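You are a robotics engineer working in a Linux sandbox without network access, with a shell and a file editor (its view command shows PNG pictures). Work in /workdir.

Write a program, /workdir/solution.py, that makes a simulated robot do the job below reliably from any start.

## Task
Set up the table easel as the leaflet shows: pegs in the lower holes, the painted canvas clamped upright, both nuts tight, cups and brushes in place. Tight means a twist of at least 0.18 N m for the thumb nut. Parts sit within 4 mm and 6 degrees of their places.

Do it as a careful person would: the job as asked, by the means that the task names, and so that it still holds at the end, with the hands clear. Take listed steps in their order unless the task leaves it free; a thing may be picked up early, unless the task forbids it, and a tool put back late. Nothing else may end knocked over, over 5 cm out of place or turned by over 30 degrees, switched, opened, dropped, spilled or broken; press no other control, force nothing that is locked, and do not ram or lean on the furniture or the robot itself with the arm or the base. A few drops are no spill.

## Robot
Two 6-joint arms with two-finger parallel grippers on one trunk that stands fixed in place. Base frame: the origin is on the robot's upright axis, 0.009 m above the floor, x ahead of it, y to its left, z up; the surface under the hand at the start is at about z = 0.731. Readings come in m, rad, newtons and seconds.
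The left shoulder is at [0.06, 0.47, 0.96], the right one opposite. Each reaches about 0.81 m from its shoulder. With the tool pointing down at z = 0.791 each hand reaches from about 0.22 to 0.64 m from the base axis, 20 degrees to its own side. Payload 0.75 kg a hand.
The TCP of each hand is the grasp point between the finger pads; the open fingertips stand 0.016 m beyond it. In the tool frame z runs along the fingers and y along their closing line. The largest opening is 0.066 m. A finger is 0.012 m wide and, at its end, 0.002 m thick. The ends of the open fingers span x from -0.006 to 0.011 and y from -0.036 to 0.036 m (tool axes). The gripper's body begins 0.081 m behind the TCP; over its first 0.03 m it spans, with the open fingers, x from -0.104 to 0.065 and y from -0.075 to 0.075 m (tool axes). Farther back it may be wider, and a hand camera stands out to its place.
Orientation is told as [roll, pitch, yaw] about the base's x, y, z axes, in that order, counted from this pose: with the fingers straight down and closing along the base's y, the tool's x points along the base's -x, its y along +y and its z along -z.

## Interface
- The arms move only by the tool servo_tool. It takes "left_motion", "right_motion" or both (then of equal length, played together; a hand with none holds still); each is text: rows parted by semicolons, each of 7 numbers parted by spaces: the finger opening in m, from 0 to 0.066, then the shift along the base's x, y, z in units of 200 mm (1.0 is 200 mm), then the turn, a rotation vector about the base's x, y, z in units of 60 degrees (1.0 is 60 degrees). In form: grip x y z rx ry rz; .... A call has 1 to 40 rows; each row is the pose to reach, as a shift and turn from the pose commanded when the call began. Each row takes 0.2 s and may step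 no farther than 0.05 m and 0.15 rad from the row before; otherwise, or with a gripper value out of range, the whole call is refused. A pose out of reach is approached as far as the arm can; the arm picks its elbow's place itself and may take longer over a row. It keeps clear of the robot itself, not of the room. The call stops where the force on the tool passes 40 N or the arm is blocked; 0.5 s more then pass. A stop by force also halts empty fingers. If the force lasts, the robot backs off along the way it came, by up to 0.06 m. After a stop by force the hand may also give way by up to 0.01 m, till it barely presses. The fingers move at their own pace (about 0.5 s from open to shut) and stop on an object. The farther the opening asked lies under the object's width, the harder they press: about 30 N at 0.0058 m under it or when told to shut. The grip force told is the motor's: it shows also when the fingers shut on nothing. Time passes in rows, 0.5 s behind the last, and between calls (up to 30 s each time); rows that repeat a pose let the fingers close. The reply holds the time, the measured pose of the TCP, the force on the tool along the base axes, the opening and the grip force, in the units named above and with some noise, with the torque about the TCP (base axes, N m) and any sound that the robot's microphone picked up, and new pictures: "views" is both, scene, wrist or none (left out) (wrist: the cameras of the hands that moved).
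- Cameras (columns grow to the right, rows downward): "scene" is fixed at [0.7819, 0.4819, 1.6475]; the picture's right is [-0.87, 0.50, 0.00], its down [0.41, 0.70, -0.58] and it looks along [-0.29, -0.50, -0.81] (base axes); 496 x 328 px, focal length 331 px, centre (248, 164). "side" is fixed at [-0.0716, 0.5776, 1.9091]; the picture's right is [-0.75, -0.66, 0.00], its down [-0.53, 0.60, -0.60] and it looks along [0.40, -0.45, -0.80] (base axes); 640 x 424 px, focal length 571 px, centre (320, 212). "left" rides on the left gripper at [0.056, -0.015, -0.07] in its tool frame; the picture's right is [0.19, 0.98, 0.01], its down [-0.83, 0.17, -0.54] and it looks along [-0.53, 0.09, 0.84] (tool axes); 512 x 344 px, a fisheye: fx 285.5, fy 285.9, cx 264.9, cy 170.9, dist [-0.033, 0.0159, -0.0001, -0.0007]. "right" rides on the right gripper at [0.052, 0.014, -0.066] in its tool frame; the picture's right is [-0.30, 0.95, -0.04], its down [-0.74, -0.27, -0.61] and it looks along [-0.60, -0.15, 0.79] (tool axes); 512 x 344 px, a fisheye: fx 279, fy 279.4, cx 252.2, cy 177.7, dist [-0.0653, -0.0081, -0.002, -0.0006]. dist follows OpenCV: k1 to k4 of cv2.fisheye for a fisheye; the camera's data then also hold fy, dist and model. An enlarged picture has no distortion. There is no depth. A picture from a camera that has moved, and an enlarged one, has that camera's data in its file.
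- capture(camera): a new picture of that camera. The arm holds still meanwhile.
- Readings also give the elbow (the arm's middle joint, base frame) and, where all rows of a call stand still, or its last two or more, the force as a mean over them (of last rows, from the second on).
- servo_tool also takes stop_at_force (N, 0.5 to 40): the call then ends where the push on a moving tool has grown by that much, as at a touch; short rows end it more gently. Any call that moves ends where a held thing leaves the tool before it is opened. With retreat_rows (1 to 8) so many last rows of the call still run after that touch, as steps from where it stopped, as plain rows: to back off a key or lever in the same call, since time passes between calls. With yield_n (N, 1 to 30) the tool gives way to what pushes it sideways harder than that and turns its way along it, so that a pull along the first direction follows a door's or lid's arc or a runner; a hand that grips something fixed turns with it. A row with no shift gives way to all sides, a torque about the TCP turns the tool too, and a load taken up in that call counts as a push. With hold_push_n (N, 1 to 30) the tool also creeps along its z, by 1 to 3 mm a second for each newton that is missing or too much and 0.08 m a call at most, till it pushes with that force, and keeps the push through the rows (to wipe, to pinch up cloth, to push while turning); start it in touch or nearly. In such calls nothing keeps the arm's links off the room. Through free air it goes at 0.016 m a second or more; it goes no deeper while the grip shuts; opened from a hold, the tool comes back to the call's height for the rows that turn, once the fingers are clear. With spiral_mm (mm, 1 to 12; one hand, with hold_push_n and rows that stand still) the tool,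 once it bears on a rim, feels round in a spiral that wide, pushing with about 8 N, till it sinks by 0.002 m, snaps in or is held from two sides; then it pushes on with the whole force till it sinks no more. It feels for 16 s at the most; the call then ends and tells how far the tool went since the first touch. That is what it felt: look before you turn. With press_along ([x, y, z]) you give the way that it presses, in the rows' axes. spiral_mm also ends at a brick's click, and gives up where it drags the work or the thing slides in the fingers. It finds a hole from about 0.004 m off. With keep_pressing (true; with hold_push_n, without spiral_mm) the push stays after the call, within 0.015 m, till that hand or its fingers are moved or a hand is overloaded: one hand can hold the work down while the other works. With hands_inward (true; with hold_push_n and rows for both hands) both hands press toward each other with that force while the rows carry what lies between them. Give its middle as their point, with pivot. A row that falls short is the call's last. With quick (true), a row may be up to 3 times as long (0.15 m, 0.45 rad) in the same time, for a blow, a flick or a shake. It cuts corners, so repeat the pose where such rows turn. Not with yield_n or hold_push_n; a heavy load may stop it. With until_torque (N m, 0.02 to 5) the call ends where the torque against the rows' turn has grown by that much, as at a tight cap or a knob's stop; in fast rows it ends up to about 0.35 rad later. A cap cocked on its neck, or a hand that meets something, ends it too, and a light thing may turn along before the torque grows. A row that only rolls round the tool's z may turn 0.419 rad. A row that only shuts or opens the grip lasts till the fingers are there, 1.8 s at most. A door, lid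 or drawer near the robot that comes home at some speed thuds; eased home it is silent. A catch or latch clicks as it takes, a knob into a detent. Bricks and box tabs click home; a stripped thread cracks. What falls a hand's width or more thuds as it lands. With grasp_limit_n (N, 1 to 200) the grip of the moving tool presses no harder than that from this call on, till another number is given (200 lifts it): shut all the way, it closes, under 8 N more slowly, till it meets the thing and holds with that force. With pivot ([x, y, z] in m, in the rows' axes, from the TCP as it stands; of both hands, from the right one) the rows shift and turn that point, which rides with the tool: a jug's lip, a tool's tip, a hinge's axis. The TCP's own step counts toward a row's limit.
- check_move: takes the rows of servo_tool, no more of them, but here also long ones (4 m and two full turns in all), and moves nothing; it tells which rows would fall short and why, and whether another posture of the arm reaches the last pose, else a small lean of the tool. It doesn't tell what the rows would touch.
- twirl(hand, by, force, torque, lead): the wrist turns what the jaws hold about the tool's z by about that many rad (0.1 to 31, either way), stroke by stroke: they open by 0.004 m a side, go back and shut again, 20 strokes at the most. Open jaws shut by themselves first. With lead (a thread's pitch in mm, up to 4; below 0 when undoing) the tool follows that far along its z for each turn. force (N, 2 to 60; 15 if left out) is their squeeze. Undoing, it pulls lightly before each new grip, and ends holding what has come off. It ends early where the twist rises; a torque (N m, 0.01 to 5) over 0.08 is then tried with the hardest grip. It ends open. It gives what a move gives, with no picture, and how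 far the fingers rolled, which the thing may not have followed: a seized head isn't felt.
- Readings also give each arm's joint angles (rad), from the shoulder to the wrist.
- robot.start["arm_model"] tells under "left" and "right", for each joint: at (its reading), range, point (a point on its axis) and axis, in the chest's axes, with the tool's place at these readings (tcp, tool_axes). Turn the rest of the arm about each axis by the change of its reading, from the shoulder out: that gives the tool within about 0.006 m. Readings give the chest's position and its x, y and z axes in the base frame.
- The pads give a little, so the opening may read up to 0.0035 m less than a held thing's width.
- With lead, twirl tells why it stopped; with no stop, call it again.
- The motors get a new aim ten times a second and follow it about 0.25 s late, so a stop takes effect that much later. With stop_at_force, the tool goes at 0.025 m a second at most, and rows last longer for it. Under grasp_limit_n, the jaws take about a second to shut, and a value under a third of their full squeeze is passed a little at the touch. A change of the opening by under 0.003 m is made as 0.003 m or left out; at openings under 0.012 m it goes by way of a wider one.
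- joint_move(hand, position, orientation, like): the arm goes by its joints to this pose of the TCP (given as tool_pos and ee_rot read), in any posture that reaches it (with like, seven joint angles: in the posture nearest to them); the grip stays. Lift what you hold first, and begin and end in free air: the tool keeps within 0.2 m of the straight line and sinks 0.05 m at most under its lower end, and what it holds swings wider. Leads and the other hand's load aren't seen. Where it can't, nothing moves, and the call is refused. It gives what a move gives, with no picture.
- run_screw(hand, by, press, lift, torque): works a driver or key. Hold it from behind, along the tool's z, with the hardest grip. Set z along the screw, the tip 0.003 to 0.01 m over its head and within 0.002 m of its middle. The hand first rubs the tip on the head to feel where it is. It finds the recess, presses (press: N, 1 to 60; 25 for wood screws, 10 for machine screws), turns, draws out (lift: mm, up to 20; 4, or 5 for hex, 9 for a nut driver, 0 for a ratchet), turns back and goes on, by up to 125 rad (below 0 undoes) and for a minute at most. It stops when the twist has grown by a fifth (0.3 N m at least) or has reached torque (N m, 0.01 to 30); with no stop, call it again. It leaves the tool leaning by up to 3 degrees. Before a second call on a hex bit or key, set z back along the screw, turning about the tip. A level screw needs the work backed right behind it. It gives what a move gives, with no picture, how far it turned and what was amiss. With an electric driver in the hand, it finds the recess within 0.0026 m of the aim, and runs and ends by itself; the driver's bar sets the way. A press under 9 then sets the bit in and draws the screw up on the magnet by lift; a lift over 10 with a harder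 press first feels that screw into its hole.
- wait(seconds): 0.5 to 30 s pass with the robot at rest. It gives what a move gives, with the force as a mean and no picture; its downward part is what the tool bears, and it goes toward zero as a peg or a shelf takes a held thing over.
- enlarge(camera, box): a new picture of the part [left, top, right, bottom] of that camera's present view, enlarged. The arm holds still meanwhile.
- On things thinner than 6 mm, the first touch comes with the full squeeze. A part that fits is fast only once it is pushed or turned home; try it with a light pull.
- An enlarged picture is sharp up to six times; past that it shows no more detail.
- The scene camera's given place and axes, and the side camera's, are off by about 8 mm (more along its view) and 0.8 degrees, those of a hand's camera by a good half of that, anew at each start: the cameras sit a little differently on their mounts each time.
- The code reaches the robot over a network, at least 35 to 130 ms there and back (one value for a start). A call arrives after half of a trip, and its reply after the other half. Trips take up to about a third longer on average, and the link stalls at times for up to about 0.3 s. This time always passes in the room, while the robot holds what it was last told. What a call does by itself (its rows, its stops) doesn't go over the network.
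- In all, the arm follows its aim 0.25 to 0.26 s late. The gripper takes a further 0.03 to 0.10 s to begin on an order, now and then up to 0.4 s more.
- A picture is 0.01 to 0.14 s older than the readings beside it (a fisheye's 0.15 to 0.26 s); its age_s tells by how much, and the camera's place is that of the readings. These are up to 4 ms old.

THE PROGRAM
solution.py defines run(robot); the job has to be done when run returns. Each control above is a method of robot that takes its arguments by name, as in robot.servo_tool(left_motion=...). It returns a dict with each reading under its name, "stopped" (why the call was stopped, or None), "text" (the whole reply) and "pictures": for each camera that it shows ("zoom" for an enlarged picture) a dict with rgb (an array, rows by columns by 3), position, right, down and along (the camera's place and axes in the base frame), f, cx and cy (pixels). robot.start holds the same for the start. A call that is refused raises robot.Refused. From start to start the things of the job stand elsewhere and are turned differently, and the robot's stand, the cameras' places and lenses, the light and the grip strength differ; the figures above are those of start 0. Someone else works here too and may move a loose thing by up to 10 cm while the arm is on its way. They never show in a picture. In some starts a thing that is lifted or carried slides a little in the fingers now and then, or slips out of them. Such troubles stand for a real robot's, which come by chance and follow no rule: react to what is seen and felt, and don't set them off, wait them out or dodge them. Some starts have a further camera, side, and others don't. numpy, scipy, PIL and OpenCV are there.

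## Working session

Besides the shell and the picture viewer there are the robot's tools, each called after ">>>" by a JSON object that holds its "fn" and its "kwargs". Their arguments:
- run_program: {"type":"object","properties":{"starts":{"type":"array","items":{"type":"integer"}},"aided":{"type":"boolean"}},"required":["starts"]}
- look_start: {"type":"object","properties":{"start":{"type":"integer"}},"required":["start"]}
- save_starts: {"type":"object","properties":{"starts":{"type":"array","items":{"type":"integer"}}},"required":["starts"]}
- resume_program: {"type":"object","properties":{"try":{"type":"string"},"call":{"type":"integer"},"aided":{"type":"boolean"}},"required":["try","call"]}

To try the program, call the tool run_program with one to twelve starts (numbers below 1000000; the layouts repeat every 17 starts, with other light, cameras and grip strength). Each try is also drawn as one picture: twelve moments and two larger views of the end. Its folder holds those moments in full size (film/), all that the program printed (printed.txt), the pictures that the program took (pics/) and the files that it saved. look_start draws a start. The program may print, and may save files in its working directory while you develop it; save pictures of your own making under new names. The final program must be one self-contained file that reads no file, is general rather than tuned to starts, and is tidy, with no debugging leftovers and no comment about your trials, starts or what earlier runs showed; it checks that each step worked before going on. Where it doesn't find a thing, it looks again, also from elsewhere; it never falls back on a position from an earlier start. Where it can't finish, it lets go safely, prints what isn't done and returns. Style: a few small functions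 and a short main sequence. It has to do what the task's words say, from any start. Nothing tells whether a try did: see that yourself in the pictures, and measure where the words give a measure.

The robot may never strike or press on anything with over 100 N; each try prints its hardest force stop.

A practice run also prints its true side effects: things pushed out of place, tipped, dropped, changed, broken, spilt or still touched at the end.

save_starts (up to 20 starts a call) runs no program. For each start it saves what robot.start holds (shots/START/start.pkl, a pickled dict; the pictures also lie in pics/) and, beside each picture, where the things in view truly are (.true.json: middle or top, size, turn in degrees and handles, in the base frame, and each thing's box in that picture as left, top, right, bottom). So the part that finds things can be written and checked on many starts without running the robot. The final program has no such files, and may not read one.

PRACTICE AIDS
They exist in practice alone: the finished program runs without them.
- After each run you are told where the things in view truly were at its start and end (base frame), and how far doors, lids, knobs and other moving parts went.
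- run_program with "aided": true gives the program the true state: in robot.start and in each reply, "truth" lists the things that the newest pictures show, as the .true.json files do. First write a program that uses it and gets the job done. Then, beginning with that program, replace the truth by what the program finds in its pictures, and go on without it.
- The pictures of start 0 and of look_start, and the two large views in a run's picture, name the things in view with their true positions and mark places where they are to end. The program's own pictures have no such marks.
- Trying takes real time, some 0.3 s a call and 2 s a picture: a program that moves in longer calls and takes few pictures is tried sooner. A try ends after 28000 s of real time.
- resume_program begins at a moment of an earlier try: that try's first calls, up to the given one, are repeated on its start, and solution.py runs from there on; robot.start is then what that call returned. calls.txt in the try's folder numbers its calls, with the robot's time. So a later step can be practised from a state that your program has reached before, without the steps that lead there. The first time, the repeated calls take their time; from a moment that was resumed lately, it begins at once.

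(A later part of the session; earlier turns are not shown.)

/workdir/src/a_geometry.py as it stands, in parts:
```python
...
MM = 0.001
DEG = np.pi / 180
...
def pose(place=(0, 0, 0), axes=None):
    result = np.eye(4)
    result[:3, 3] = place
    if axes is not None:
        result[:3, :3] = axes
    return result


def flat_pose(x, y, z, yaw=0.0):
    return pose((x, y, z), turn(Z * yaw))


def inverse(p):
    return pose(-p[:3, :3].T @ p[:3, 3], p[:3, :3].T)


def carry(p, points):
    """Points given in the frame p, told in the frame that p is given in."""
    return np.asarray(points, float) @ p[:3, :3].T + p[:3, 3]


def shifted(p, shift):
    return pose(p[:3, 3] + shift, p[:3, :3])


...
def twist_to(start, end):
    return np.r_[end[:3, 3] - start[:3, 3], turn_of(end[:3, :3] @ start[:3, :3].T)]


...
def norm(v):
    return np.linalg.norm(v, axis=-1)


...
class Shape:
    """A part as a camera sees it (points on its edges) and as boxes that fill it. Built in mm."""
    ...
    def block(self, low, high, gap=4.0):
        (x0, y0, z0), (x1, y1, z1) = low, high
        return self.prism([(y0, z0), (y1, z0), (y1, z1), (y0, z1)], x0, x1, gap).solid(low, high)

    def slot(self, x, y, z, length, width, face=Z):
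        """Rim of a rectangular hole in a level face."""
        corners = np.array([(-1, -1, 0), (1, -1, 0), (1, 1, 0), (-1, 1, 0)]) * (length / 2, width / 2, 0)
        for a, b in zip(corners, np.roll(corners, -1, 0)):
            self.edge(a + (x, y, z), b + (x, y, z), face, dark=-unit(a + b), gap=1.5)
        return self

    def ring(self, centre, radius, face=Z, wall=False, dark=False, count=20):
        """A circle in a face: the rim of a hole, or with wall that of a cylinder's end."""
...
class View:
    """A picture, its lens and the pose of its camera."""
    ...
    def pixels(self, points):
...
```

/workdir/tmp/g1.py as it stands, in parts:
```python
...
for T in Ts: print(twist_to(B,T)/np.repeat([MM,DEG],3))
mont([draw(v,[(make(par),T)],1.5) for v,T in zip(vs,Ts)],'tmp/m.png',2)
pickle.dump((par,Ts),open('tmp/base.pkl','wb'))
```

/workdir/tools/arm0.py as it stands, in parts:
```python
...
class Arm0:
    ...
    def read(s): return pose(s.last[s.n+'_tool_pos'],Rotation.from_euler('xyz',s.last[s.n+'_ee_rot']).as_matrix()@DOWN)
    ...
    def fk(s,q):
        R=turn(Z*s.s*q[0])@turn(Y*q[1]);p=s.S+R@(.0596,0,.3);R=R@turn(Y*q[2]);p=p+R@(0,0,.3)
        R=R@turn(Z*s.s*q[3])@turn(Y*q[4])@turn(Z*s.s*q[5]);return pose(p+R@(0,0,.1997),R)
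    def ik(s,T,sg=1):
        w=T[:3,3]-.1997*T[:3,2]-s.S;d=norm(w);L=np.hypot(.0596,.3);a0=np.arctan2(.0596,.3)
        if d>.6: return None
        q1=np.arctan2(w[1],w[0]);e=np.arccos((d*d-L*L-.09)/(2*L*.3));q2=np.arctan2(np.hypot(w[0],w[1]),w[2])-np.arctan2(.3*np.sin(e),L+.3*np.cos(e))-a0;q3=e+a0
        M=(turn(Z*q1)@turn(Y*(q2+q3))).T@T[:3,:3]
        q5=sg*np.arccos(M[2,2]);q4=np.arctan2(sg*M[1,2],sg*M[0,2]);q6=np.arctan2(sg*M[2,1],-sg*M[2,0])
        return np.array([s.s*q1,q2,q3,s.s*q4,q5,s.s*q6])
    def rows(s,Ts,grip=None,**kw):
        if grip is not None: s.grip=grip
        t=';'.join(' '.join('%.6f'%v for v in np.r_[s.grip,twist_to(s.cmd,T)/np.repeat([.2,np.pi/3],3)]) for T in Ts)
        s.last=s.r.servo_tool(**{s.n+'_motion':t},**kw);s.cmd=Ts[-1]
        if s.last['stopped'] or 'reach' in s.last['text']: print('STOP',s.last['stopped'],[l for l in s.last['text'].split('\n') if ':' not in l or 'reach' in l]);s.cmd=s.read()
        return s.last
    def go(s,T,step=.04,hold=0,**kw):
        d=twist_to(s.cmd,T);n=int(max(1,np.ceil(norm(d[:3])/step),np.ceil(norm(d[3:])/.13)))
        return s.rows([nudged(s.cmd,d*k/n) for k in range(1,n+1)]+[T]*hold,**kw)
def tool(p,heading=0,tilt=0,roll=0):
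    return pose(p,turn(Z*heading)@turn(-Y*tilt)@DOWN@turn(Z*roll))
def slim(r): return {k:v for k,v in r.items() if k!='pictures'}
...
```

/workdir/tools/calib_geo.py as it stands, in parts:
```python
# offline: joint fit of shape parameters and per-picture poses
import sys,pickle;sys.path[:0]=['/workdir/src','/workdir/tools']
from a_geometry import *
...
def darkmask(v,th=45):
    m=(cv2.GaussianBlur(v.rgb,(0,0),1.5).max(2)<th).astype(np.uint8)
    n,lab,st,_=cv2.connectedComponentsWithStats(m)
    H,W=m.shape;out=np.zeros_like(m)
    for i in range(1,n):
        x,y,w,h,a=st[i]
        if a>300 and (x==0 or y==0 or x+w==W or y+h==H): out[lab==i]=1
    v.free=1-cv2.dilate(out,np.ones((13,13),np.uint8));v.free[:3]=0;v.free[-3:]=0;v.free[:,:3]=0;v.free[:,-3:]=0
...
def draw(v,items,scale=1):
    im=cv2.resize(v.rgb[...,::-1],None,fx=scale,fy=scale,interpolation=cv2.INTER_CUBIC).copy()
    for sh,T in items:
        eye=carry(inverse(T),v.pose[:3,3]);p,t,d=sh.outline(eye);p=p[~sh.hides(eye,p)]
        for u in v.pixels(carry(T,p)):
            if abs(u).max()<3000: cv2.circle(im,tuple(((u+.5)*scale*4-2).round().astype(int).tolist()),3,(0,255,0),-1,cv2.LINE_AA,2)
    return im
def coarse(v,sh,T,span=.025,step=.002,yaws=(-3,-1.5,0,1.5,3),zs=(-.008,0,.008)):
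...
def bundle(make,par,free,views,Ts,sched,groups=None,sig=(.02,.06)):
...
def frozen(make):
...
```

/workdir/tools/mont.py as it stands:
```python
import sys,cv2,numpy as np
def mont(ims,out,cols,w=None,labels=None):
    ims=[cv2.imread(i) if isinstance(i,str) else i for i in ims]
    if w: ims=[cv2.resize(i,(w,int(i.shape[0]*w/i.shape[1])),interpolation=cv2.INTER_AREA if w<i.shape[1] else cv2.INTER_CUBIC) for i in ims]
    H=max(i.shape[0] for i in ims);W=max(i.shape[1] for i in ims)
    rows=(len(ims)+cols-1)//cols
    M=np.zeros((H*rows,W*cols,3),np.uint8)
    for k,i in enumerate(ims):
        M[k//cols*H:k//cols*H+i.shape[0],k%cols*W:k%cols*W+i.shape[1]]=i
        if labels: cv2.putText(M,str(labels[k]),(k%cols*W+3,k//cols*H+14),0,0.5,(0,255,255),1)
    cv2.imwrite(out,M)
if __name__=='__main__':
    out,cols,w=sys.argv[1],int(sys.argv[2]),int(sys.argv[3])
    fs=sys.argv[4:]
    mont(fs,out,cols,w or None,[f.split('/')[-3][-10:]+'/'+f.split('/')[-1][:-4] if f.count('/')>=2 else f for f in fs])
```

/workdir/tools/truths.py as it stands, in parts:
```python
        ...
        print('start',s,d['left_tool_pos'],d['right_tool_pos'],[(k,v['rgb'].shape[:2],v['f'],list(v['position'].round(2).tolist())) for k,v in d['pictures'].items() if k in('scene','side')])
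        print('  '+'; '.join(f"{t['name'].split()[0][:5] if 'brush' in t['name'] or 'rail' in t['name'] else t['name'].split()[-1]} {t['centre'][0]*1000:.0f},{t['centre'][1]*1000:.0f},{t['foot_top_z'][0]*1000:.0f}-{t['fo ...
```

>>> {"fn": "run_program", "kwargs": {"starts": [0]}}

```text
start 0: the program crashed; ended at 74 s after 78 calls; force stops 0; side effects: none; picture: runs/009_start0/film.png
truly, at the start (base frame, m): easel base middle [0.469, -0.031, 0.768], turned -83.0 degrees; easel upright middle [0.635, 0.056, 0.854], turned 87.0 degrees; rest peg middle [0.364, -0.325, 0.754], turned -155.0 degrees; easel upright middle [0.603, -0.083, 0.854], turned 98.0 degrees; rest peg middle [0.355, 0.012, 0.754], turned 116.0 degrees; cross rail middle [0.375, 0.284, 0.744], turned 65.0 degrees; picture ledge middle [0.467, 0.24, 0.747], turned 76.0 degrees; top clamp middle [0.567, 0.263, 0.747], turned -106.0 degrees; head rail middle [0.663, 0.224, 0.743], turned -98.0 degrees; painted canvas middle [0.623, -0.319, 0.787], turned 87.0 degrees; dipper cup middle [0.415, -0.284, 0.756], turned 107.0 degrees; dipper cup middle [0.499, -0.517, 0.75], turned -92.0 degrees; blue stencil brush middle [0.53, -0.293, 0.797], turned -135.0 degrees; green stencil brush middle [0.514, -0.401, 0.792], turned -108.0 degrees; yellow stencil brush middle [0.503, -0.238, 0.787], turned -61.0 degrees; thumb nut middle [0.336, -0.142, 0.744], turned -28.0 degrees
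truly, at the end (base frame, m): easel base middle [0.469, -0.031, 0.768], turned -83.0 degrees; easel upright middle [0.635, 0.056, 0.854], turned 87.0 degrees; rest peg middle [0.364, -0.325, 0.754], turned -155.0 degrees; easel upright middle [0.603, -0.083, 0.854], turned 98.0 degrees; rest peg middle [0.355, 0.012, 0.754], turned 116.0 degrees; cross rail middle [0.375, 0.284, 0.744], turned 65.0 degrees; picture ledge middle [0.467, 0.24, 0.747], turned 76.0 degrees; top clamp middle [0.567, 0.263, 0.747], turned -106.0 degrees; head rail middle [0.663, 0.224, 0.743], turned -98.0 degrees; painted canvas middle [0.623, -0.319, 0.787], turned 87.0 degrees; dipper cup middle [0.415, -0.284, 0.756], turned 107.0 degrees; dipper cup middle [0.499, -0.517, 0.75], turned -92.0 degrees; blue stencil brush middle [0.53, -0.293, 0.797], turned -135.0 degrees; green stencil brush middle [0.514, -0.401, 0.792], turned -108.0 degrees; yellow stencil brush middle [0.503, -0.238, 0.787], turned -61.0 degrees; thumb nut middle [0.336, -0.142, 0.744], turned -28.0 degrees
60 err [-1.5  0.9 -0.2 -4.3 16.2 -9.1] dq [ -5.3  -1.    0.6  23.1   8.1 -24.1] F [1.6, -1.0, 1.3] [0.05, 0.0, 0.01]
rx40 err [ -2.1   0.8  -4.    5.7  22.  -10.4] dq [ -2.8   7.8  -3.5  17.8  13.2 -21.1] F [2.5, -2.2, 0.1] [0.08, 0.01, 0.02]
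rx20 err [-2.7  1.3 -9.  10.5 28.9 -8.2] dq [ -4.2  16.3  -0.4  21.   10.3 -22.4] F [2.5, -3.0, -0.7] [0.06, 0.01, 0.0]
rx0 err [ -1.7   1.3 -10.3  16.4  28.8  -7.8] dq [ -4.6  20.7  -5.2  18.5  14.2 -21.9] F [2.8, -2.6, -0.4] [0.05, 0.01, 0.0]
pre err [ -0.7   2.    4.5 -14.4  11.1  -9.6] dq [ -9.6 -12.3   2.8  29.5   7.2 -30.9] F [0.3, 0.1, 1.1] [0.01, 0.06, 0.02]
dither0.01 err [-1.9  1.3 -0.7 -5.5 12.3 -7.5] dq [ -5.6  -3.3   6.8  20.5   0.2 -21.9] F [1.0, -1.1, 1.2] [0.08, 0.04, -0.02]
pre err [ -1.4   4.6 -14.6  12.   29.4  -4. ] dq [ -9.6  20.7  11.8  20.5  -3.8 -21.9] F [-0.8, -0.6, -0.4] [-0.02, -0.05, -0.02]
dither0.01 err [ -2.9   3.1 -10.    8.8  28.   -7.5] dq [ -7.6  12.7   8.8  22.5   3.2 -23.9] F [0.8, -1.0, -1.1] [-0.05, -0.04, -0.04]
pre err [ -0.6   0.8   4.   -8.2  11.7 -11.1] dq [ -7.6  -7.3  -3.2  25.5  10.2 -28.9] F [0.0, -0.6, 0.2] [0.0, 0.08, -0.03]
dither0.02 err [-2.7  4.2 -4.6  3.2 23.3 -5.1] dq [ -7.6  -0.3  11.8  20.5   5.2 -21.9] F [0.3, 0.3, -1.3] [0.01, 0.04, 0.03]
pre err [ -3.5   5.4 -12.7  15.5  29.4  -3.1] dq [ -7.6  12.7  18.8  15.5   1.2 -16.9] F [0.6, -1.3, -1.1] [-0.03, -0.04, 0.01]
dither0.02 err [-2.6  2.2 -5.2  1.7 19.4 -6.9] dq [ -5.6   1.7  11.8  20.5   0.2 -21.9] F [-0.2, -1.2, 0.2] [-0.03, -0.07, -0.03]
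pre err [ -0.8   1.5   3.7 -10.6  13.3 -11. ] dq [ -9.6  -8.3   1.8  27.5   8.2 -30.9] F [-0.5, -0.2, 0.6] [0.04, 0.05, 0.01]
Traceback (most recent call last):
  File "solution.py", line 263, in run
    q=A.ik(T);A.rows([A.fk(q+amp*(1-k/8)*(-1)**k) for k in range(9)]);rec('dither%g'%amp)
              ~~~~~~^^^^^^^^^^^^^^^^^^^^^^^^^^^^^^^^^^^^^^^^^^^^^^^^^
  File "solution.py", line 235, in rows
    s.last=s.r.servo_tool(**{s.n+'_motion':t},**kw);s.cmd=Ts[-1]
           ~~~~~~~~~~~~~~^^^^^^^^^^^^^^^^^^^^^^^^^^
Refused: row 2 steps farther than a row can; nothing moved
```

```bash
cd /workdir; cat runs/009_start0/printed.txt
```

```text
arrive err [-2.1  2.2  6.2 -8.8 10.8 -1.1] dq [ -5.6 -17.3   4.8  20.5  10.2 -16.9] F [-0.2, 1.4, 0.6] [0.06, 0.02, 0.03]
wait err [ -1.9   1.7   5.8 -12.1   9.5  -3.7] dq [ -5.6 -15.3   4.8  22.5   8.2 -18.9] F [0.1, 0.7, 1.5] [0.04, 0.02, 0.02]
wait err [ -1.9   1.7   5.8 -12.1   9.5  -3.7] dq [ -5.6 -15.3   4.8  22.5   8.2 -18.9] F [0.4, 0.5, 0.7] [0.11, 0.0, 0.0]
wait err [ -1.9   1.7   5.8 -12.1   9.5  -3.7] dq [ -5.6 -15.3   4.8  22.5   8.2 -18.9] F [0.9, -0.1, 0.2] [0.06, 0.01, 0.03]
x2 err [-4.1  1.5  3.3 -9.8 12.8 -6.7] dq [ -2.4 -14.7  11.9  21.2   4.7 -18. ] F [-1.0, 0.9, 0.5] [0.06, 0.02, 0.01]
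x4 err [-4.4  3.6  0.9 -5.4 15.8 -4.1] dq [ -6.2 -16.1  19.1  23.    3.2 -19. ] F [-1.6, 2.3, -0.5] [0.01, -0.03, 0.01]
x6 err [-3.3  2.5  0.8 -6.5 14.2 -4.1] dq [ -5.  -11.5  12.3  21.7   2.7 -19.1] F [-1.5, 1.2, -1.3] [-0.03, -0.07, -0.03]
x8 err [-3.7  2.   1.  -8.1 15.2 -4.7] dq [ -3.9 -10.9  12.5  22.4   4.1 -18.2] F [-1.8, 3.4, 0.2] [-0.06, -0.05, -0.03]
x12 err [-3.7  2.5  0.5 -8.1 15.2 -4.7] dq [ -4.7 -12.9  15.2  21.9   1.9 -17.4] F [-2.4, 1.1, -0.3] [-0.04, -0.06, -0.03]
x16 err [-2.8  2.5 -0.3 -8.1 15.2 -4.7] dq [ -7.5  -8.   13.2  22.5   1.4 -20.8] F [-2.4, 1.9, -1.0] [-0.06, -0.05, -0.01]
x14 err [-0.7  2.3 -0.3 -8.1 15.2 -4.7] dq [-10.6  -3.4   3.7  23.7   4.2 -24.6] F [-0.1, -1.2, -0.3] [0.03, 0.01, 0.0]
x12 err [ 0.6  2.4 -0.8 -5.4 15.8 -6.1] dq [-11.7   1.1  -1.8  24.9   6.9 -28.4] F [0.8, -0.5, 0.1] [0.04, 0.03, -0.02]
x10 err [-0.4  2.1 -3.9 -3.  22.7 -4.6] dq [ -9.8   5.6   0.8  26.2   6.5 -25.3] F [1.9, -1.1, 0.9] [0.05, 0.03, -0.02]
x8 err [ 0.   2.  -5.4 -0.  25.4 -4.3] dq [-10.9  10.1  -1.5  27.4   7.1 -27.2] F [1.4, -1.0, 0.2] [0.04, 0.06, 0.02]
x6 err [-0.5  1.5 -7.3  1.1 27.1 -4.3] dq [-10.   14.5  -2.7  26.7   7.7 -26.1] F [1.5, -1.7, 0.3] [0.04, 0.09, 0.04]
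x4 err [ -1.1   2.9 -11.2   5.3  31.5  -3.9] dq [-12.2  18.9   4.1  28.    3.2 -26. ] F [2.9, -3.2, -0.7] [0.03, 0.05, 0.0]
x0 err [ -1.    2.2 -10.4   5.3  31.5  -3.9] dq [ -9.6  19.7  -0.2  27.5   7.2 -25.9] F [3.1, -3.8, -0.5] [0.03, 0.06, 0.0]
y2 err [-2.7  1.6 -9.4  5.3 31.5 -3.9] dq [ -6.6  15.4   2.3  26.6   6.3 -22.8] F [1.9, -2.5, 0.3] [0.04, 0.05, 0.0]
y4 err [-2.7  0.2 -9.9  5.3 31.5 -3.9] dq [ -3.6  18.    0.7  25.8   6.4 -19.6] F [3.0, -2.0, -0.6] [-0.02, 0.04, 0.0]
y6 err [-3.2  0.6 -9.9  7.4 31.3 -4.4] dq [ -3.6  17.7   0.3  24.9   7.4 -17.3] F [2.0, -2.2, -0.7] [0.04, 0.05, -0.01]
y8 err [-2.4  0.7 -9.9  8.2 30.7 -4.1] dq [ -4.6  18.3  -2.1  23.9   8.5 -20.1] F [3.2, -2.0, -0.9] [0.1, -0.01, 0.01]
y12 err [-1.7  0.  -9.5  7.1 29.1 -4.1] dq [ -5.4  20.4  -6.8  24.1   9.4 -18.4] F [2.6, -2.9, -0.2] [0.12, 0.0, -0.01]
y16 err [-2.2  0.2 -8.6  6.3 29.6 -4.4] dq [ -4.2  19.4  -5.2  23.1  10.2 -18.7] F [3.0, -2.3, -0.3] [0.08, 0.01, -0.04]
y14 err [-2.3  2.2 -8.7  6.3 29.6 -4.4] dq [ -7.4  14.9   4.   24.1   7.3 -22.1] F [1.6, -0.9, -1.1] [0.04, 0.02, 0.02]
y12 err [-2.5  4.  -8.7  6.3 29.6 -5.4] dq [-10.4  10.4  11.2  25.1   4.4 -25.4] F [-0.5, 0.1, -2.1] [-0.02, -0.04, -0.03]
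y10 err [-2.1  4.  -7.1  2.7 26.  -5.7] dq [-10.5   5.9  11.5  26.    3.4 -26.8] F [0.0, 1.7, -1.3] [-0.04, -0.04, -0.05]
y8 err [-2.9  4.1 -5.9  0.8 24.9 -4. ] dq [ -9.6   1.3  14.9  26.9   1.5 -27.1] F [-1.1, 0.3, -0.6] [-0.03, -0.03, 0.01]
y6 err [-1.7  4.5 -3.2 -2.8 21.3 -4.3] dq [-12.6  -3.3  14.3  27.9   2.4 -28.3] F [-0.6, 1.8, -0.4] [-0.04, -0.03, 0.0]
y4 err [-2.7  4.1 -0.9 -5.5 20.7 -4.9] dq [-10.6  -8.   14.7  27.8   2.4 -27.6] F [-2.0, 2.2, -0.9] [-0.05, 0.0, 0.04]
y0 err [-1.4  4.1  0.6 -7.8 17.4 -4.9] dq [-12.6 -10.3  11.8  29.5   3.2 -28.9] F [-2.7, 2.8, 0.3] [0.01, -0.03, -0.02]
z2 err [-1.2  3.8 -0.3 -7.4 19.6 -5.2] dq [-12.6  -8.1  10.3  29.2   2.5 -28.4] F [-1.1, 1.9, 0.5] [-0.07, -0.09, -0.04]
z4 err [-1.2  4.1 -1.7 -4.7 20.2 -4.6] dq [-12.6  -5.9   9.8  28.9   3.9 -27.8] F [-1.0, 2.3, 0.2] [-0.04, -0.01, -0.03]
z6 err [-2.   3.5 -2.6 -4.2 21.  -4.6] dq [-11.6  -3.7  10.3  28.5   4.2 -27.2] F [-1.7, 2.0, -0.7] [-0.05, -0.03, -0.03]
z8 err [-2.3  3.9 -4.3 -1.9 24.3 -4.6] dq [-11.6  -1.6  11.9  28.2   3.5 -26.7] F [-1.8, 1.4, -0.4] [-0.04, -0.04, 0.01]
z12 err [-1.7  3.4 -5.8 -0.8 26.  -4.6] dq [-11.6   2.6  11.2  27.6   2.  -25.6] F [-1.1, 0.4, -1.7] [-0.08, 0.0, -0.03]
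z16 err [-2.6  2.9 -8.   2.5 27.4 -6. ] dq [ -9.6   6.6  11.7  27.    1.5 -22.5] F [-0.9, 1.0, -1.6] [-0.06, -0.01, 0.02]
z14 err [-2.3  2.5 -5.3  1.9 26.6 -6. ] dq [ -9.6   6.6   5.9  27.3   9.3 -23. ] F [-0.3, 0.3, -1.0] [-0.07, 0.03, 0.02]
z12 err [-1.7  2.  -3.2 -1.1 23.8 -5.3] dq [ -9.6   2.6   2.2  27.6   9.  -23.6] F [0.0, -0.6, -0.4] [0.0, 0.06, 0.04]
z10 err [-1.2  1.5 -1.7 -5.5 20.7 -4.9] dq [ -9.6   0.5   0.5  27.9   6.8 -24.1] F [1.3, -0.8, 1.3] [0.04, 0.09, 0.0]
z8 err [-1.   1.3 -0.1 -7.4 19.6 -5.2] dq [ -9.6  -1.6  -2.1  28.2   8.5 -24.7] F [0.6, -0.8, 1.3] [0.07, 0.06, -0.01]
z6 err [-0.6  1.   1.8 -9.1 17.2 -5.2] dq [ -9.6  -3.7  -3.7  28.5  11.2 -25.2] F [0.7, -0.8, 0.3] [0.06, 0.08, 0.02]
z4 err [-1.4  1.6  0.9 -9.1 17.2 -5.2] dq [ -9.6  -5.9   3.8  28.9   5.9 -25.8] F [0.4, -0.1, -0.3] [0.03, 0.02, 0.02]
z0 err [ -1.3   1.2   3.  -12.2  14.4  -7.6] dq [ -9.6 -10.3   2.8  27.5   5.2 -26.9] F [0.1, -0.4, 0.2] [0.04, 0.04, 0.04]
rz10 err [ -0.3   2.    2.7 -11.6  10.2  -8.7] dq [-10.8 -10.7   5.5  24.5   0.  -28. ] F [0.7, 0.0, 0.8] [0.02, 0.03, 0.02]
rz20 err [-0.4  2.6  2.7 -9.5  9.9 -9.1] dq [-10.1 -11.2   6.3  23.4   2.8 -29. ] F [0.2, 0.5, 0.5] [-0.07, -0.02, 0.02]
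rz40 err [ -0.6   2.9   1.8 -10.3  12.4  -2.7] dq [ -9.5 -10.2   7.8  24.2   2.3 -24. ] F [0.2, 0.1, 0.3] [-0.01, 0.03, 0.03]
rz60 err [-1.2  2.3  1.5 -8.3  8.5 -6.5] dq [ -8.  -10.2   9.5  18.9  -2.5 -21.9] F [0.1, 0.1, 2.5] [-0.01, 0.03, -0.02]
rz80 err [ -1.7   3.   -0.5  -4.9  14.4 -12.5] dq [ -8.5  -7.3  11.4  25.5   1.5 -33.7] F [-2.5, 2.1, -0.8] [-0.05, -0.08, -0.02]
rz70 err [-1.9  2.9 -0.5 -6.5 15.4 -3.1] dq [ -7.2  -6.8  10.4  22.7   3.  -20.9] F [-1.4, 2.0, 0.1] [-0.03, -0.04, 0.0]
rz60 err [-1.8  2.7 -0.4 -4.6 16.7  2.2] dq [ -6.   -4.2   6.5  20.9   6.5 -12.9] F [-1.9, 2.2, 0.6] [-0.08, -0.04, 0.02]
rz40 err [ -2.4   1.9  -0.4  -3.3  19.8 -10. ] dq [ -7.5  -3.2   4.8  25.2   9.3 -27. ] F [-0.7, 1.2, 0.1] [0.03, 0.03, 0.02]
rz20 err [-1.7  1.1 -1.7 -6.2 14.9 -9.1] dq [ -7.1  -2.2   8.3  23.4  -2.2 -25. ] F [1.8, -0.6, 1.3] [0.04, 0.0, 0.0]
rz0 err [-1.8  1.3 -1.9 -7.  16.9 -6.7] dq [ -7.6  -1.3   6.8  25.5   1.2 -23.9] F [0.4, -0.3, -0.4] [-0.03, -0.07, -0.03]
rx10 err [-2.3  2.7 -1.5 -7.5 18.9 -8.5] dq [-10.4  -5.5  12.7  28.8   0.7 -28.8] F [-1.2, 2.4, 0.8] [0.0, -0.02, -0.01]
rx20 err [-2.3  3.  -0.6 -5.7 15.7 -8. ] dq [ -8.2  -8.7  12.6  23.    1.3 -24.4] F [-2.4, 2.7, -0.1] [-0.07, -0.03, 0.03]
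rx40 err [-1.9  3.3 -0.3 -9.7 16.9 -7.2] dq [ -9.8 -10.2  14.5  27.8  -2.8 -30.1] F [-1.5, 2.7, -0.3] [-0.06, -0.04, 0.0]
rx60 err [-2.4  3.  -0.1 -6.2 15.1 -7.4] dq [ -8.3 -10.   14.6  24.1   1.1 -25.1] F [-2.1, 2.9, -0.1] [-0.08, -0.06, 0.02]
rx80 err [ -1.9   3.8   0.4 -12.   18.6  -7.6] dq [-12.7 -12.1  14.8  30.8  -2.1 -31.4] F [-1.7, 3.0, 0.3] [-0.09, -0.01, 0.0]
rx70 err [-0.9  2.6  0.  -3.3 13.4 -9.2] dq [ -8.   -5.5   6.7  19.5   3.5 -25.8] F [-0.4, -0.5, 0.0] [0.06, 0.02, 0.02]
rx60 err [-1.5  0.9 -0.2 -4.3 16.2 -9.1] dq [ -5.3  -1.    0.6  23.1   8.1 -24.1] F [1.6, -1.0, 1.3] [0.05, 0.0, 0.01]
rx40 err [ -2.1   0.8  -4.    5.7  22.  -10.4] dq [ -2.8   7.8  -3.5  17.8  13.2 -21.1] F [2.5, -2.2, 0.1] [0.08, 0.01, 0.02]
rx20 err [-2.7  1.3 -9.  10.5 28.9 -8.2] dq [ -4.2  16.3  -0.4  21.   10.3 -22.4] F [2.5, -3.0, -0.7] [0.06, 0.01, 0.0]
rx0 err [ -1.7   1.3 -10.3  16.4  28.8  -7.8] dq [ -4.6  20.7  -5.2  18.5  14.2 -21.9] F [2.8, -2.6, -0.4] [0.05, 0.01, 0.0]
pre err [ -0.7   2.    4.5 -14.4  11.1  -9.6] dq [ -9.6 -12.3   2.8  29.5   7.2 -30.9] F [0.3, 0.1, 1.1] [0.01, 0.06, 0.02]
dither0.01 err [-1.9  1.3 -0.7 -5.5 12.3 -7.5] dq [ -5.6  -3.3   6.8  20.5   0.2 -21.9] F [1.0, -1.1, 1.2] [0.08, 0.04, -0.02]
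pre err [ -1.4   4.6 -14.6  12.   29.4  -4. ] dq [ -9.6  20.7  11.8  20.5  -3.8 -21.9] F [-0.8, -0.6, -0.4] [-0.02, -0.05, -0.02]
dither0.01 err [ -2.9   3.1 -10.    8.8  28.   -7.5] dq [ -7.6  12.7   8.8  22.5   3.2 -23.9] F [0.8, -1.0, -1.1] [-0.05, -0.04, -0.04]
pre err [ -0.6   0.8   4.   -8.2  11.7 -11.1] dq [ -7.6  -7.3  -3.2  25.5  10.2 -28.9] F [0.0, -0.6, 0.2] [0.0, 0.08, -0.03]
dither0.02 err [-2.7  4.2 -4.6  3.2 23.3 -5.1] dq [ -7.6  -0.3  11.8  20.5   5.2 -21.9] F [0.3, 0.3, -1.3] [0.01, 0.04, 0.03]
pre err [ -3.5   5.4 -12.7  15.5  29.4  -3.1] dq [ -7.6  12.7  18.8  15.5   1.2 -16.9] F [0.6, -1.3, -1.1] [-0.03, -0.04, 0.01]
dither0.02 err [-2.6  2.2 -5.2  1.7 19.4 -6.9] dq [ -5.6   1.7  11.8  20.5   0.2 -21.9] F [-0.2, -1.2, 0.2] [-0.03, -0.07, -0.03]
pre err [ -0.8   1.5   3.7 -10.6  13.3 -11. ] dq [ -9.6  -8.3   1.8  27.5   8.2 -30.9] F [-0.5, -0.2, 0.6] [0.04, 0.05, 0.01]
Traceback (most recent call last):
  File "solution.py", line 263, in run
    q=A.ik(T);A.rows([A.fk(q+amp*(1-k/8)*(-1)**k) for k in range(9)]);rec('dither%g'%amp)
              ~~~~~~^^^^^^^^^^^^^^^^^^^^^^^^^^^^^^^^^^^^^^^^^^^^^^^^^
  File "solution.py", line 235, in rows
    s.last=s.r.servo_tool(**{s.n+'_motion':t},**kw);s.cmd=Ts[-1]
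           ~~~~~~~~~~~~~~^^^^^^^^^^^^^^^^^^^^^^^^^^
Refused: row 2 steps farther than a row can; nothing moved
```

```bash
cd /workdir; cat >> tools/arm0.py <<'EOF'
def jgo(A,q1,hold=0):
    q0=A.ik(A.cmd);n=1
    while True:
        Ts=[A.fk(q0+(q1-q0)*k/n) for k in range(n+1)]
        ds=[twist_to(a,b) for a,b in zip(Ts,Ts[1:])]
        if max(max(norm(d[:3])/.045,norm(d[3:])/.14) for d in ds)<1: break
        n+=1
    Ts=Ts[1:]+[Ts[-1]]*hold
    for k in range(0,len(Ts),15): A.rows(Ts[k:k+15])
EOF
cat src/a_geometry.py tools/arm0.py > solution.py; cat >> solution.py <<'EOF'
import pickle
def run(robot):
    t0=time.time();rng=np.random.default_rng(1);out=[]
    B=[t for t in robot.start['truth'] if t['name']=='easel base'][0]
    arms=[Arm0(robot,'left'),Arm0(robot,'right')]
    park=lambda A: jgo(A,A.ik(tool([.3,-A.s*.4,1.05])))
    park(arms[1])
    for A in arms:
        v=View(robot.start['pictures'][A.n]);M=inverse(A.read())@v.pose
        for k in range(22):
            while True:
                T=tool([rng.uniform(.25,.47),rng.uniform(-.2,.2),rng.uniform(.86,1.05)],A.s*rng.uniform(.2,1.3),rng.uniform(-.3,.8),rng.uniform(-2.2,2.2))
                q=A.ik(T)
                if q is None or not .35<q[4]<2.1 or abs(q[5])>2.9 or abs(q[3])>1.2 or q[2]>2.4: continue
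                v.pose=T@M;u=v.pixels(np.array(B['centre']))
                if not(170<u[0]<340 and 60<u[1]<140) or norm(v.pose[:3,3]-B['centre'])>.36: continue
                q0=A.ik(A.cmd);P=np.concatenate([carry(A.fk(q0+(q-q0)*s),[[0,0,.02],[-.105,0,-.08],[.07,0,-.08],[0,.08,-.08],[0,-.08,-.08]]) for s in np.linspace(0,1,12)])
                if (P[:,2]<.835).any() or ((P[:,0]>.54)&(P[:,2]<1.02)).any() or ((P[:,1]<-.18)&(P[:,2]<.89)).any(): continue
                break
            jgo(A,q,hold=2);A.last=robot.wait(seconds=.5)
            pics=[robot.capture(camera=A.n)['pictures'][A.n]]
            if k%3==0: pics.append(robot.enlarge(camera=A.n,box=[float(u[0]-110),0,float(u[0]+110),220])['pictures']['zoom'])
            out.append((A.n,slim(A.last),pics,A.cmd))
        A.go(shifted(A.cmd,Z*.03)) if A.ik(shifted(A.cmd,Z*.03)) is not None else 0
        park(A)
    print(time.time()-t0,A.last['time_s'])
    pickle.dump((B,out),open('looks.pkl','wb'))
EOF
```

```text
(no output)
```

>>> {"fn": "run_program", "kwargs": {"starts": [0,17,3], "aided": true}}

```text
start 0: the program ran to its end; ended at 180 s after 160 calls; force stops 0; side effects: none; picture: runs/010_start0/film.png
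truly, at the start (base frame, m): easel base middle [0.469, -0.031, 0.768], turned -83.0 degrees; easel upright middle [0.635, 0.056, 0.854], turned 87.0 degrees; rest peg middle [0.364, -0.325, 0.754], turned -155.0 degrees; easel upright middle [0.603, -0.083, 0.854], turned 98.0 degrees; rest peg middle [0.355, 0.012, 0.754], turned 116.0 degrees; cross rail middle [0.375, 0.284, 0.744], turned 65.0 degrees; picture ledge middle [0.467, 0.24, 0.747], turned 76.0 degrees; top clamp middle [0.567, 0.263, 0.747], turned -106.0 degrees; head rail middle [0.663, 0.224, 0.743], turned -98.0 degrees; painted canvas middle [0.623, -0.319, 0.787], turned 87.0 degrees; dipper cup middle [0.415, -0.284, 0.756], turned 107.0 degrees; dipper cup middle [0.499, -0.517, 0.75], turned -92.0 degrees; blue stencil brush middle [0.53, -0.293, 0.797], turned -135.0 degrees; green stencil brush middle [0.514, -0.401, 0.792], turned -108.0 degrees; yellow stencil brush middle [0.503, -0.238, 0.787], turned -61.0 degrees; thumb nut middle [0.336, -0.142, 0.744], turned -28.0 degrees
truly, at the end (base frame, m): easel base middle [0.469, -0.031, 0.768], turned -83.0 degrees; easel upright middle [0.635, 0.056, 0.854], turned 87.0 degrees; rest peg middle [0.364, -0.325, 0.754], turned -155.0 degrees; easel upright middle [0.603, -0.083, 0.854], turned 98.0 degrees; rest peg middle [0.355, 0.012, 0.754], turned 116.0 degrees; cross rail middle [0.375, 0.284, 0.744], turned 65.0 degrees; picture ledge middle [0.467, 0.24, 0.747], turned 76.0 degrees; top clamp middle [0.567, 0.263, 0.747], turned -106.0 degrees; head rail middle [0.663, 0.224, 0.743], turned -98.0 degrees; painted canvas middle [0.623, -0.319, 0.787], turned 87.0 degrees; dipper cup middle [0.415, -0.284, 0.756], turned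 107.0 degrees; dipper cup middle [0.499, -0.517, 0.75], turned -92.0 degrees; blue stencil brush middle [0.53, -0.293, 0.797], turned -135.0 degrees; green stencil brush middle [0.514, -0.401, 0.792], turned -108.0 degrees; yellow stencil brush middle [0.503, -0.238, 0.787], turned -61.0 degrees; thumb nut middle [0.336, -0.142, 0.744], turned -28.0 degrees
211.49148178100586 180.3

start 17: the program ran to its end; ended at 206 s after 166 calls; force stops 0; side effects: none; picture: runs/010_start17/film.png
truly, at the start (base frame, m): easel base middle [0.469, -0.031, 0.768], turned -83.0 degrees; easel upright middle [0.635, 0.056, 0.854], turned 87.0 degrees; rest peg middle [0.364, -0.325, 0.754], turned -155.0 degrees; easel upright middle [0.603, -0.083, 0.854], turned 98.0 degrees; rest peg middle [0.355, 0.012, 0.754], turned 116.0 degrees; cross rail middle [0.375, 0.284, 0.744], turned 65.0 degrees; picture ledge middle [0.467, 0.24, 0.747], turned 76.0 degrees; top clamp middle [0.567, 0.263, 0.747], turned -106.0 degrees; head rail middle [0.663, 0.224, 0.743], turned -98.0 degrees; painted canvas middle [0.623, -0.319, 0.787], turned 87.0 degrees; dipper cup middle [0.415, -0.284, 0.756], turned 107.0 degrees; dipper cup middle [0.499, -0.517, 0.75], turned -92.0 degrees; blue stencil brush middle [0.53, -0.293, 0.797], turned -135.0 degrees; green stencil brush middle [0.514, -0.401, 0.792], turned -108.0 degrees; yellow stencil brush middle [0.503, -0.238, 0.787], turned -61.0 degrees; thumb nut middle [0.336, -0.142, 0.744], turned -28.0 degrees
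truly, at the end (base frame, m): easel base middle [0.469, -0.031, 0.768], turned -83.0 degrees; easel upright middle [0.635, 0.056, 0.854], turned 87.0 degrees; rest peg middle [0.364, -0.325, 0.754], turned -155.0 degrees; easel upright middle [0.603, -0.083, 0.854], turned 98.0 degrees; rest peg middle [0.355, 0.012, 0.754], turned 116.0 degrees; cross rail middle [0.375, 0.284, 0.744], turned 65.0 degrees; picture ledge middle [0.467, 0.24, 0.747], turned 76.0 degrees; top clamp middle [0.567, 0.263, 0.747], turned -106.0 degrees; head rail middle [0.663, 0.224, 0.743], turned -98.0 degrees; painted canvas middle [0.623, -0.319, 0.787], turned 87.0 degrees; dipper cup middle [0.415, -0.284, 0.756], turned 107.0 degrees; dipper cup middle [0.499, -0.517, 0.75], turned -92.0 degrees; blue stencil brush middle [0.53, -0.293, 0.797], turned -135.0 degrees; green stencil brush middle [0.514, -0.401, 0.792], turned -108.0 degrees; yellow stencil brush middle [0.503, -0.238, 0.787], turned -61.0 degrees; thumb nut middle [0.336, -0.142, 0.744], turned -28.0 degrees
235.81179189682007 206.3

start 3: the program ran to its end; ended at 226 s after 170 calls; force stops 0; side effects: none; picture: runs/010_start3/film.png
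truly, at the start (base frame, m): easel base middle [0.416, -0.03, 0.783], turned -93.0 degrees; easel upright middle [0.598, 0.081, 0.869], turned 85.0 degrees; rest peg middle [0.305, -0.033, 0.768], turned 102.0 degrees; easel upright middle [0.587, -0.059, 0.869], turned 85.0 degrees; rest peg middle [0.286, -0.228, 0.768], turned 96.0 degrees; cross rail middle [0.341, 0.265, 0.758], turned 66.0 degrees; picture ledge middle [0.445, 0.237, 0.762], turned 100.0 degrees; top clamp middle [0.533, 0.221, 0.761], turned 83.0 degrees; head rail middle [0.617, 0.339, 0.757], turned 154.0 degrees; painted canvas middle [0.578, -0.294, 0.801], turned 85.0 degrees; dipper cup middle [0.351, -0.268, 0.77], turned -24.0 degrees; dipper cup middle [0.42, -0.451, 0.764], turned -45.0 degrees; blue stencil brush middle [0.478, -0.286, 0.812], turned -66.0 degrees; green stencil brush middle [0.483, -0.221, 0.807], turned -146.0 degrees; yellow stencil brush middle [0.451, -0.36, 0.802], turned 47.0 degrees; thumb nut middle [0.414, -0.275, 0.759], turned -113.0 degrees
truly, at the end (base frame, m): easel base middle [0.416, -0.03, 0.783], turned -93.0 degrees; easel upright middle [0.598, 0.081, 0.869], turned 85.0 degrees; rest peg middle [0.305, -0.033, 0.768], turned 102.0 degrees; easel upright middle [0.587, -0.059, 0.869], turned 85.0 degrees; rest peg middle [0.286, -0.228, 0.768], turned 96.0 degrees; cross rail middle [0.341, 0.265, 0.758], turned 66.0 degrees; picture ledge middle [0.445, 0.237, 0.762], turned 100.0 degrees; top clamp middle [0.533, 0.221, 0.761], turned 83.0 degrees; head rail middle [0.617, 0.339, 0.757], turned 154.0 degrees; painted canvas middle [0.578, -0.294, 0.801], turned 85.0 degrees; dipper cup middle [0.351, -0.268, 0.77], turned -24.0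 degrees; dipper cup middle [0.42, -0.451, 0.764], turned -45.0 degrees; blue stencil brush middle [0.478, -0.286, 0.812], turned -66.0 degrees; green stencil brush middle [0.483, -0.221, 0.807], turned -146.0 degrees; yellow stencil brush middle [0.451, -0.36, 0.802], turned 47.0 degrees; thumb nut middle [0.414, -0.275, 0.759], turned -113.0 degrees
247.41656804084778 226.3
```

```bash
cd /workdir; ls runs
```

```text
002_start0
003_start0
004_start0
005_start14
006_start14
007_start14
008_start0
009_start0
010_start0
010_start17
010_start3
```

```bash
cd /workdir; cat > tmp/g2.py <<'EOF'
import sys;sys.path[:0]=['/workdir/src','/workdir/tools']
from calib_geo import *
from mont import mont
def make(p):
    s=Shape().block((-148,-p['w'],0),(148,p['w'],p['h']),gap=5)
    for x in(p['s1'],p['s2']):
        s.block((x-p['a'],p['sy']-p['b'],p['h']),(x+p['a'],p['sy']+p['b'],p['H']),gap=3).slot(x,p['sy'],p['H'],p['l'],p['d'])
    for y in(p['c1'],p['c2']): s.ring((p['cx'],y,p['h']),p['cr'],dark=True,count=40)
    for k in '123': s.ring((p['bx'],p['b'+k],p['h']),p['r'+k],dark=True)
    return s
make=frozen(make)
if __name__=='__main__':
  par=dict(w=75,h=18,s1=-60,s2=60,a=19.5,b=17.5,sy=-3,H=62,l=19,d=15,c1=-35,c2=35,cx=-122,cr=17,bx=126,b1=-46,b2=0,b3=46,r1=5.3,r2=5.5,r3=5.6)
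  Bt,d=pickle.load(open('runs/010_start0/looks.pkl','rb'))
  B=flat_pose(*Bt['centre'][:2],Bt['foot_top_z'][0],Bt['yaw']*DEG)
  vs=[];gs=[];Ts=[]
  for o in d:
    if len(o[2])<2: continue
    for p in o[2]: v=View(p);darkmask(v);vs.append(v);gs.append(len(Ts))
    Ts.append(coarse(vs[-2],make(par),B,span=.03))
  par,Ts=bundle(make,par,[k for k in par if k!='w'],vs,Ts,[(8,0),(8,0),(6,0),(6,1),(5,1),(4,1),(4,1),(3,1),(3,1),(2,1),(2,1)],gs)
  for T in Ts: print(twist_to(B,T)/np.repeat([MM,DEG],3))
  mont([draw(v,[(make(par),Ts[g])],1) for v,g in list(zip(vs,gs))[1::2][:6]],'tmp/m.png',3)
  pickle.dump((par,Ts),open('tmp/base.pkl','wb'))
EOF
time python3 tmp/g2.py
```

```text
median resid [ 0.26  0.3   0.43  0.34  0.37  0.25  0.54  0.62  0.27  0.18  0.37  0.33  0.36  0.25  0.33  0.3   0.25  0.13  0.25  0.23  0.32  0.32  0.28  0.29  0.28  0.25  0.45  0.12
  0.28  0.11  0.31 -1.  ]
{'w': 75.0, 'h': 19.65, 's1': -59.98, 's2': 59.99, 'a': 18.97, 'b': 16.84, 'sy': 0.06, 'H': 57.43, 'l': 17.66, 'd': 11.5, 'c1': -34.99, 'c2': 34.91, 'cx': -121.96, 'cr': 16.92, 'bx': 125.84, 'b1': -45.94, 'b2': -0.11, 'b3': 45.93, 'r1': 5.75, 'r2': 5.64, 'r3': 5.54}
[ 1.8453 -8.1228 -4.5508 -0.631   0.0003  1.5537]
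[ 8.8797 -6.0284 -0.4722 -0.3243 -0.1132  1.8085]
[ 9.0131 -1.8792 -3.1003  0.1709 -0.203   1.961 ]
[10.0318 -4.8329  1.6372 -0.4114 -0.1671  1.5769]
[-0.3653 -6.591  -5.0797  0.0076  0.633   1.5579]
[ 5.6914  4.5216 -6.4619  0.6282  0.7105  1.808 ]
[ 2.691  -5.2691 -4.2239  0.3031  0.7407  1.4518]
[10.0154  2.4022 -0.7792  0.0781 -0.0808  1.9548]
[ -1.163  -14.8264  -1.1606  -3.5873   0.9563   1.7722]
[  1.7771 -19.668    1.053   -3.8917   0.4167   0.9762]
[ 2.8183 -8.9395  0.8646 -3.4029 -0.2625  2.2988]
[ -2.3133 -17.2557  -1.4784  -3.8218   0.9403   1.4312]
[  0.5744 -11.6218  -0.3857  -3.2414   0.5085   2.1803]
[ 15.5609 -20.0905   6.7866  -4.5126  -1.3806   0.5973]
[  6.3679 -17.6665   4.5212  -3.7177   0.0505   1.0285]
[ 12.8887 -16.1338  13.6184  -3.3674  -0.8545   1.0442]
real	0m30.972s
user	0m38.977s
sys	0m1.073s
```

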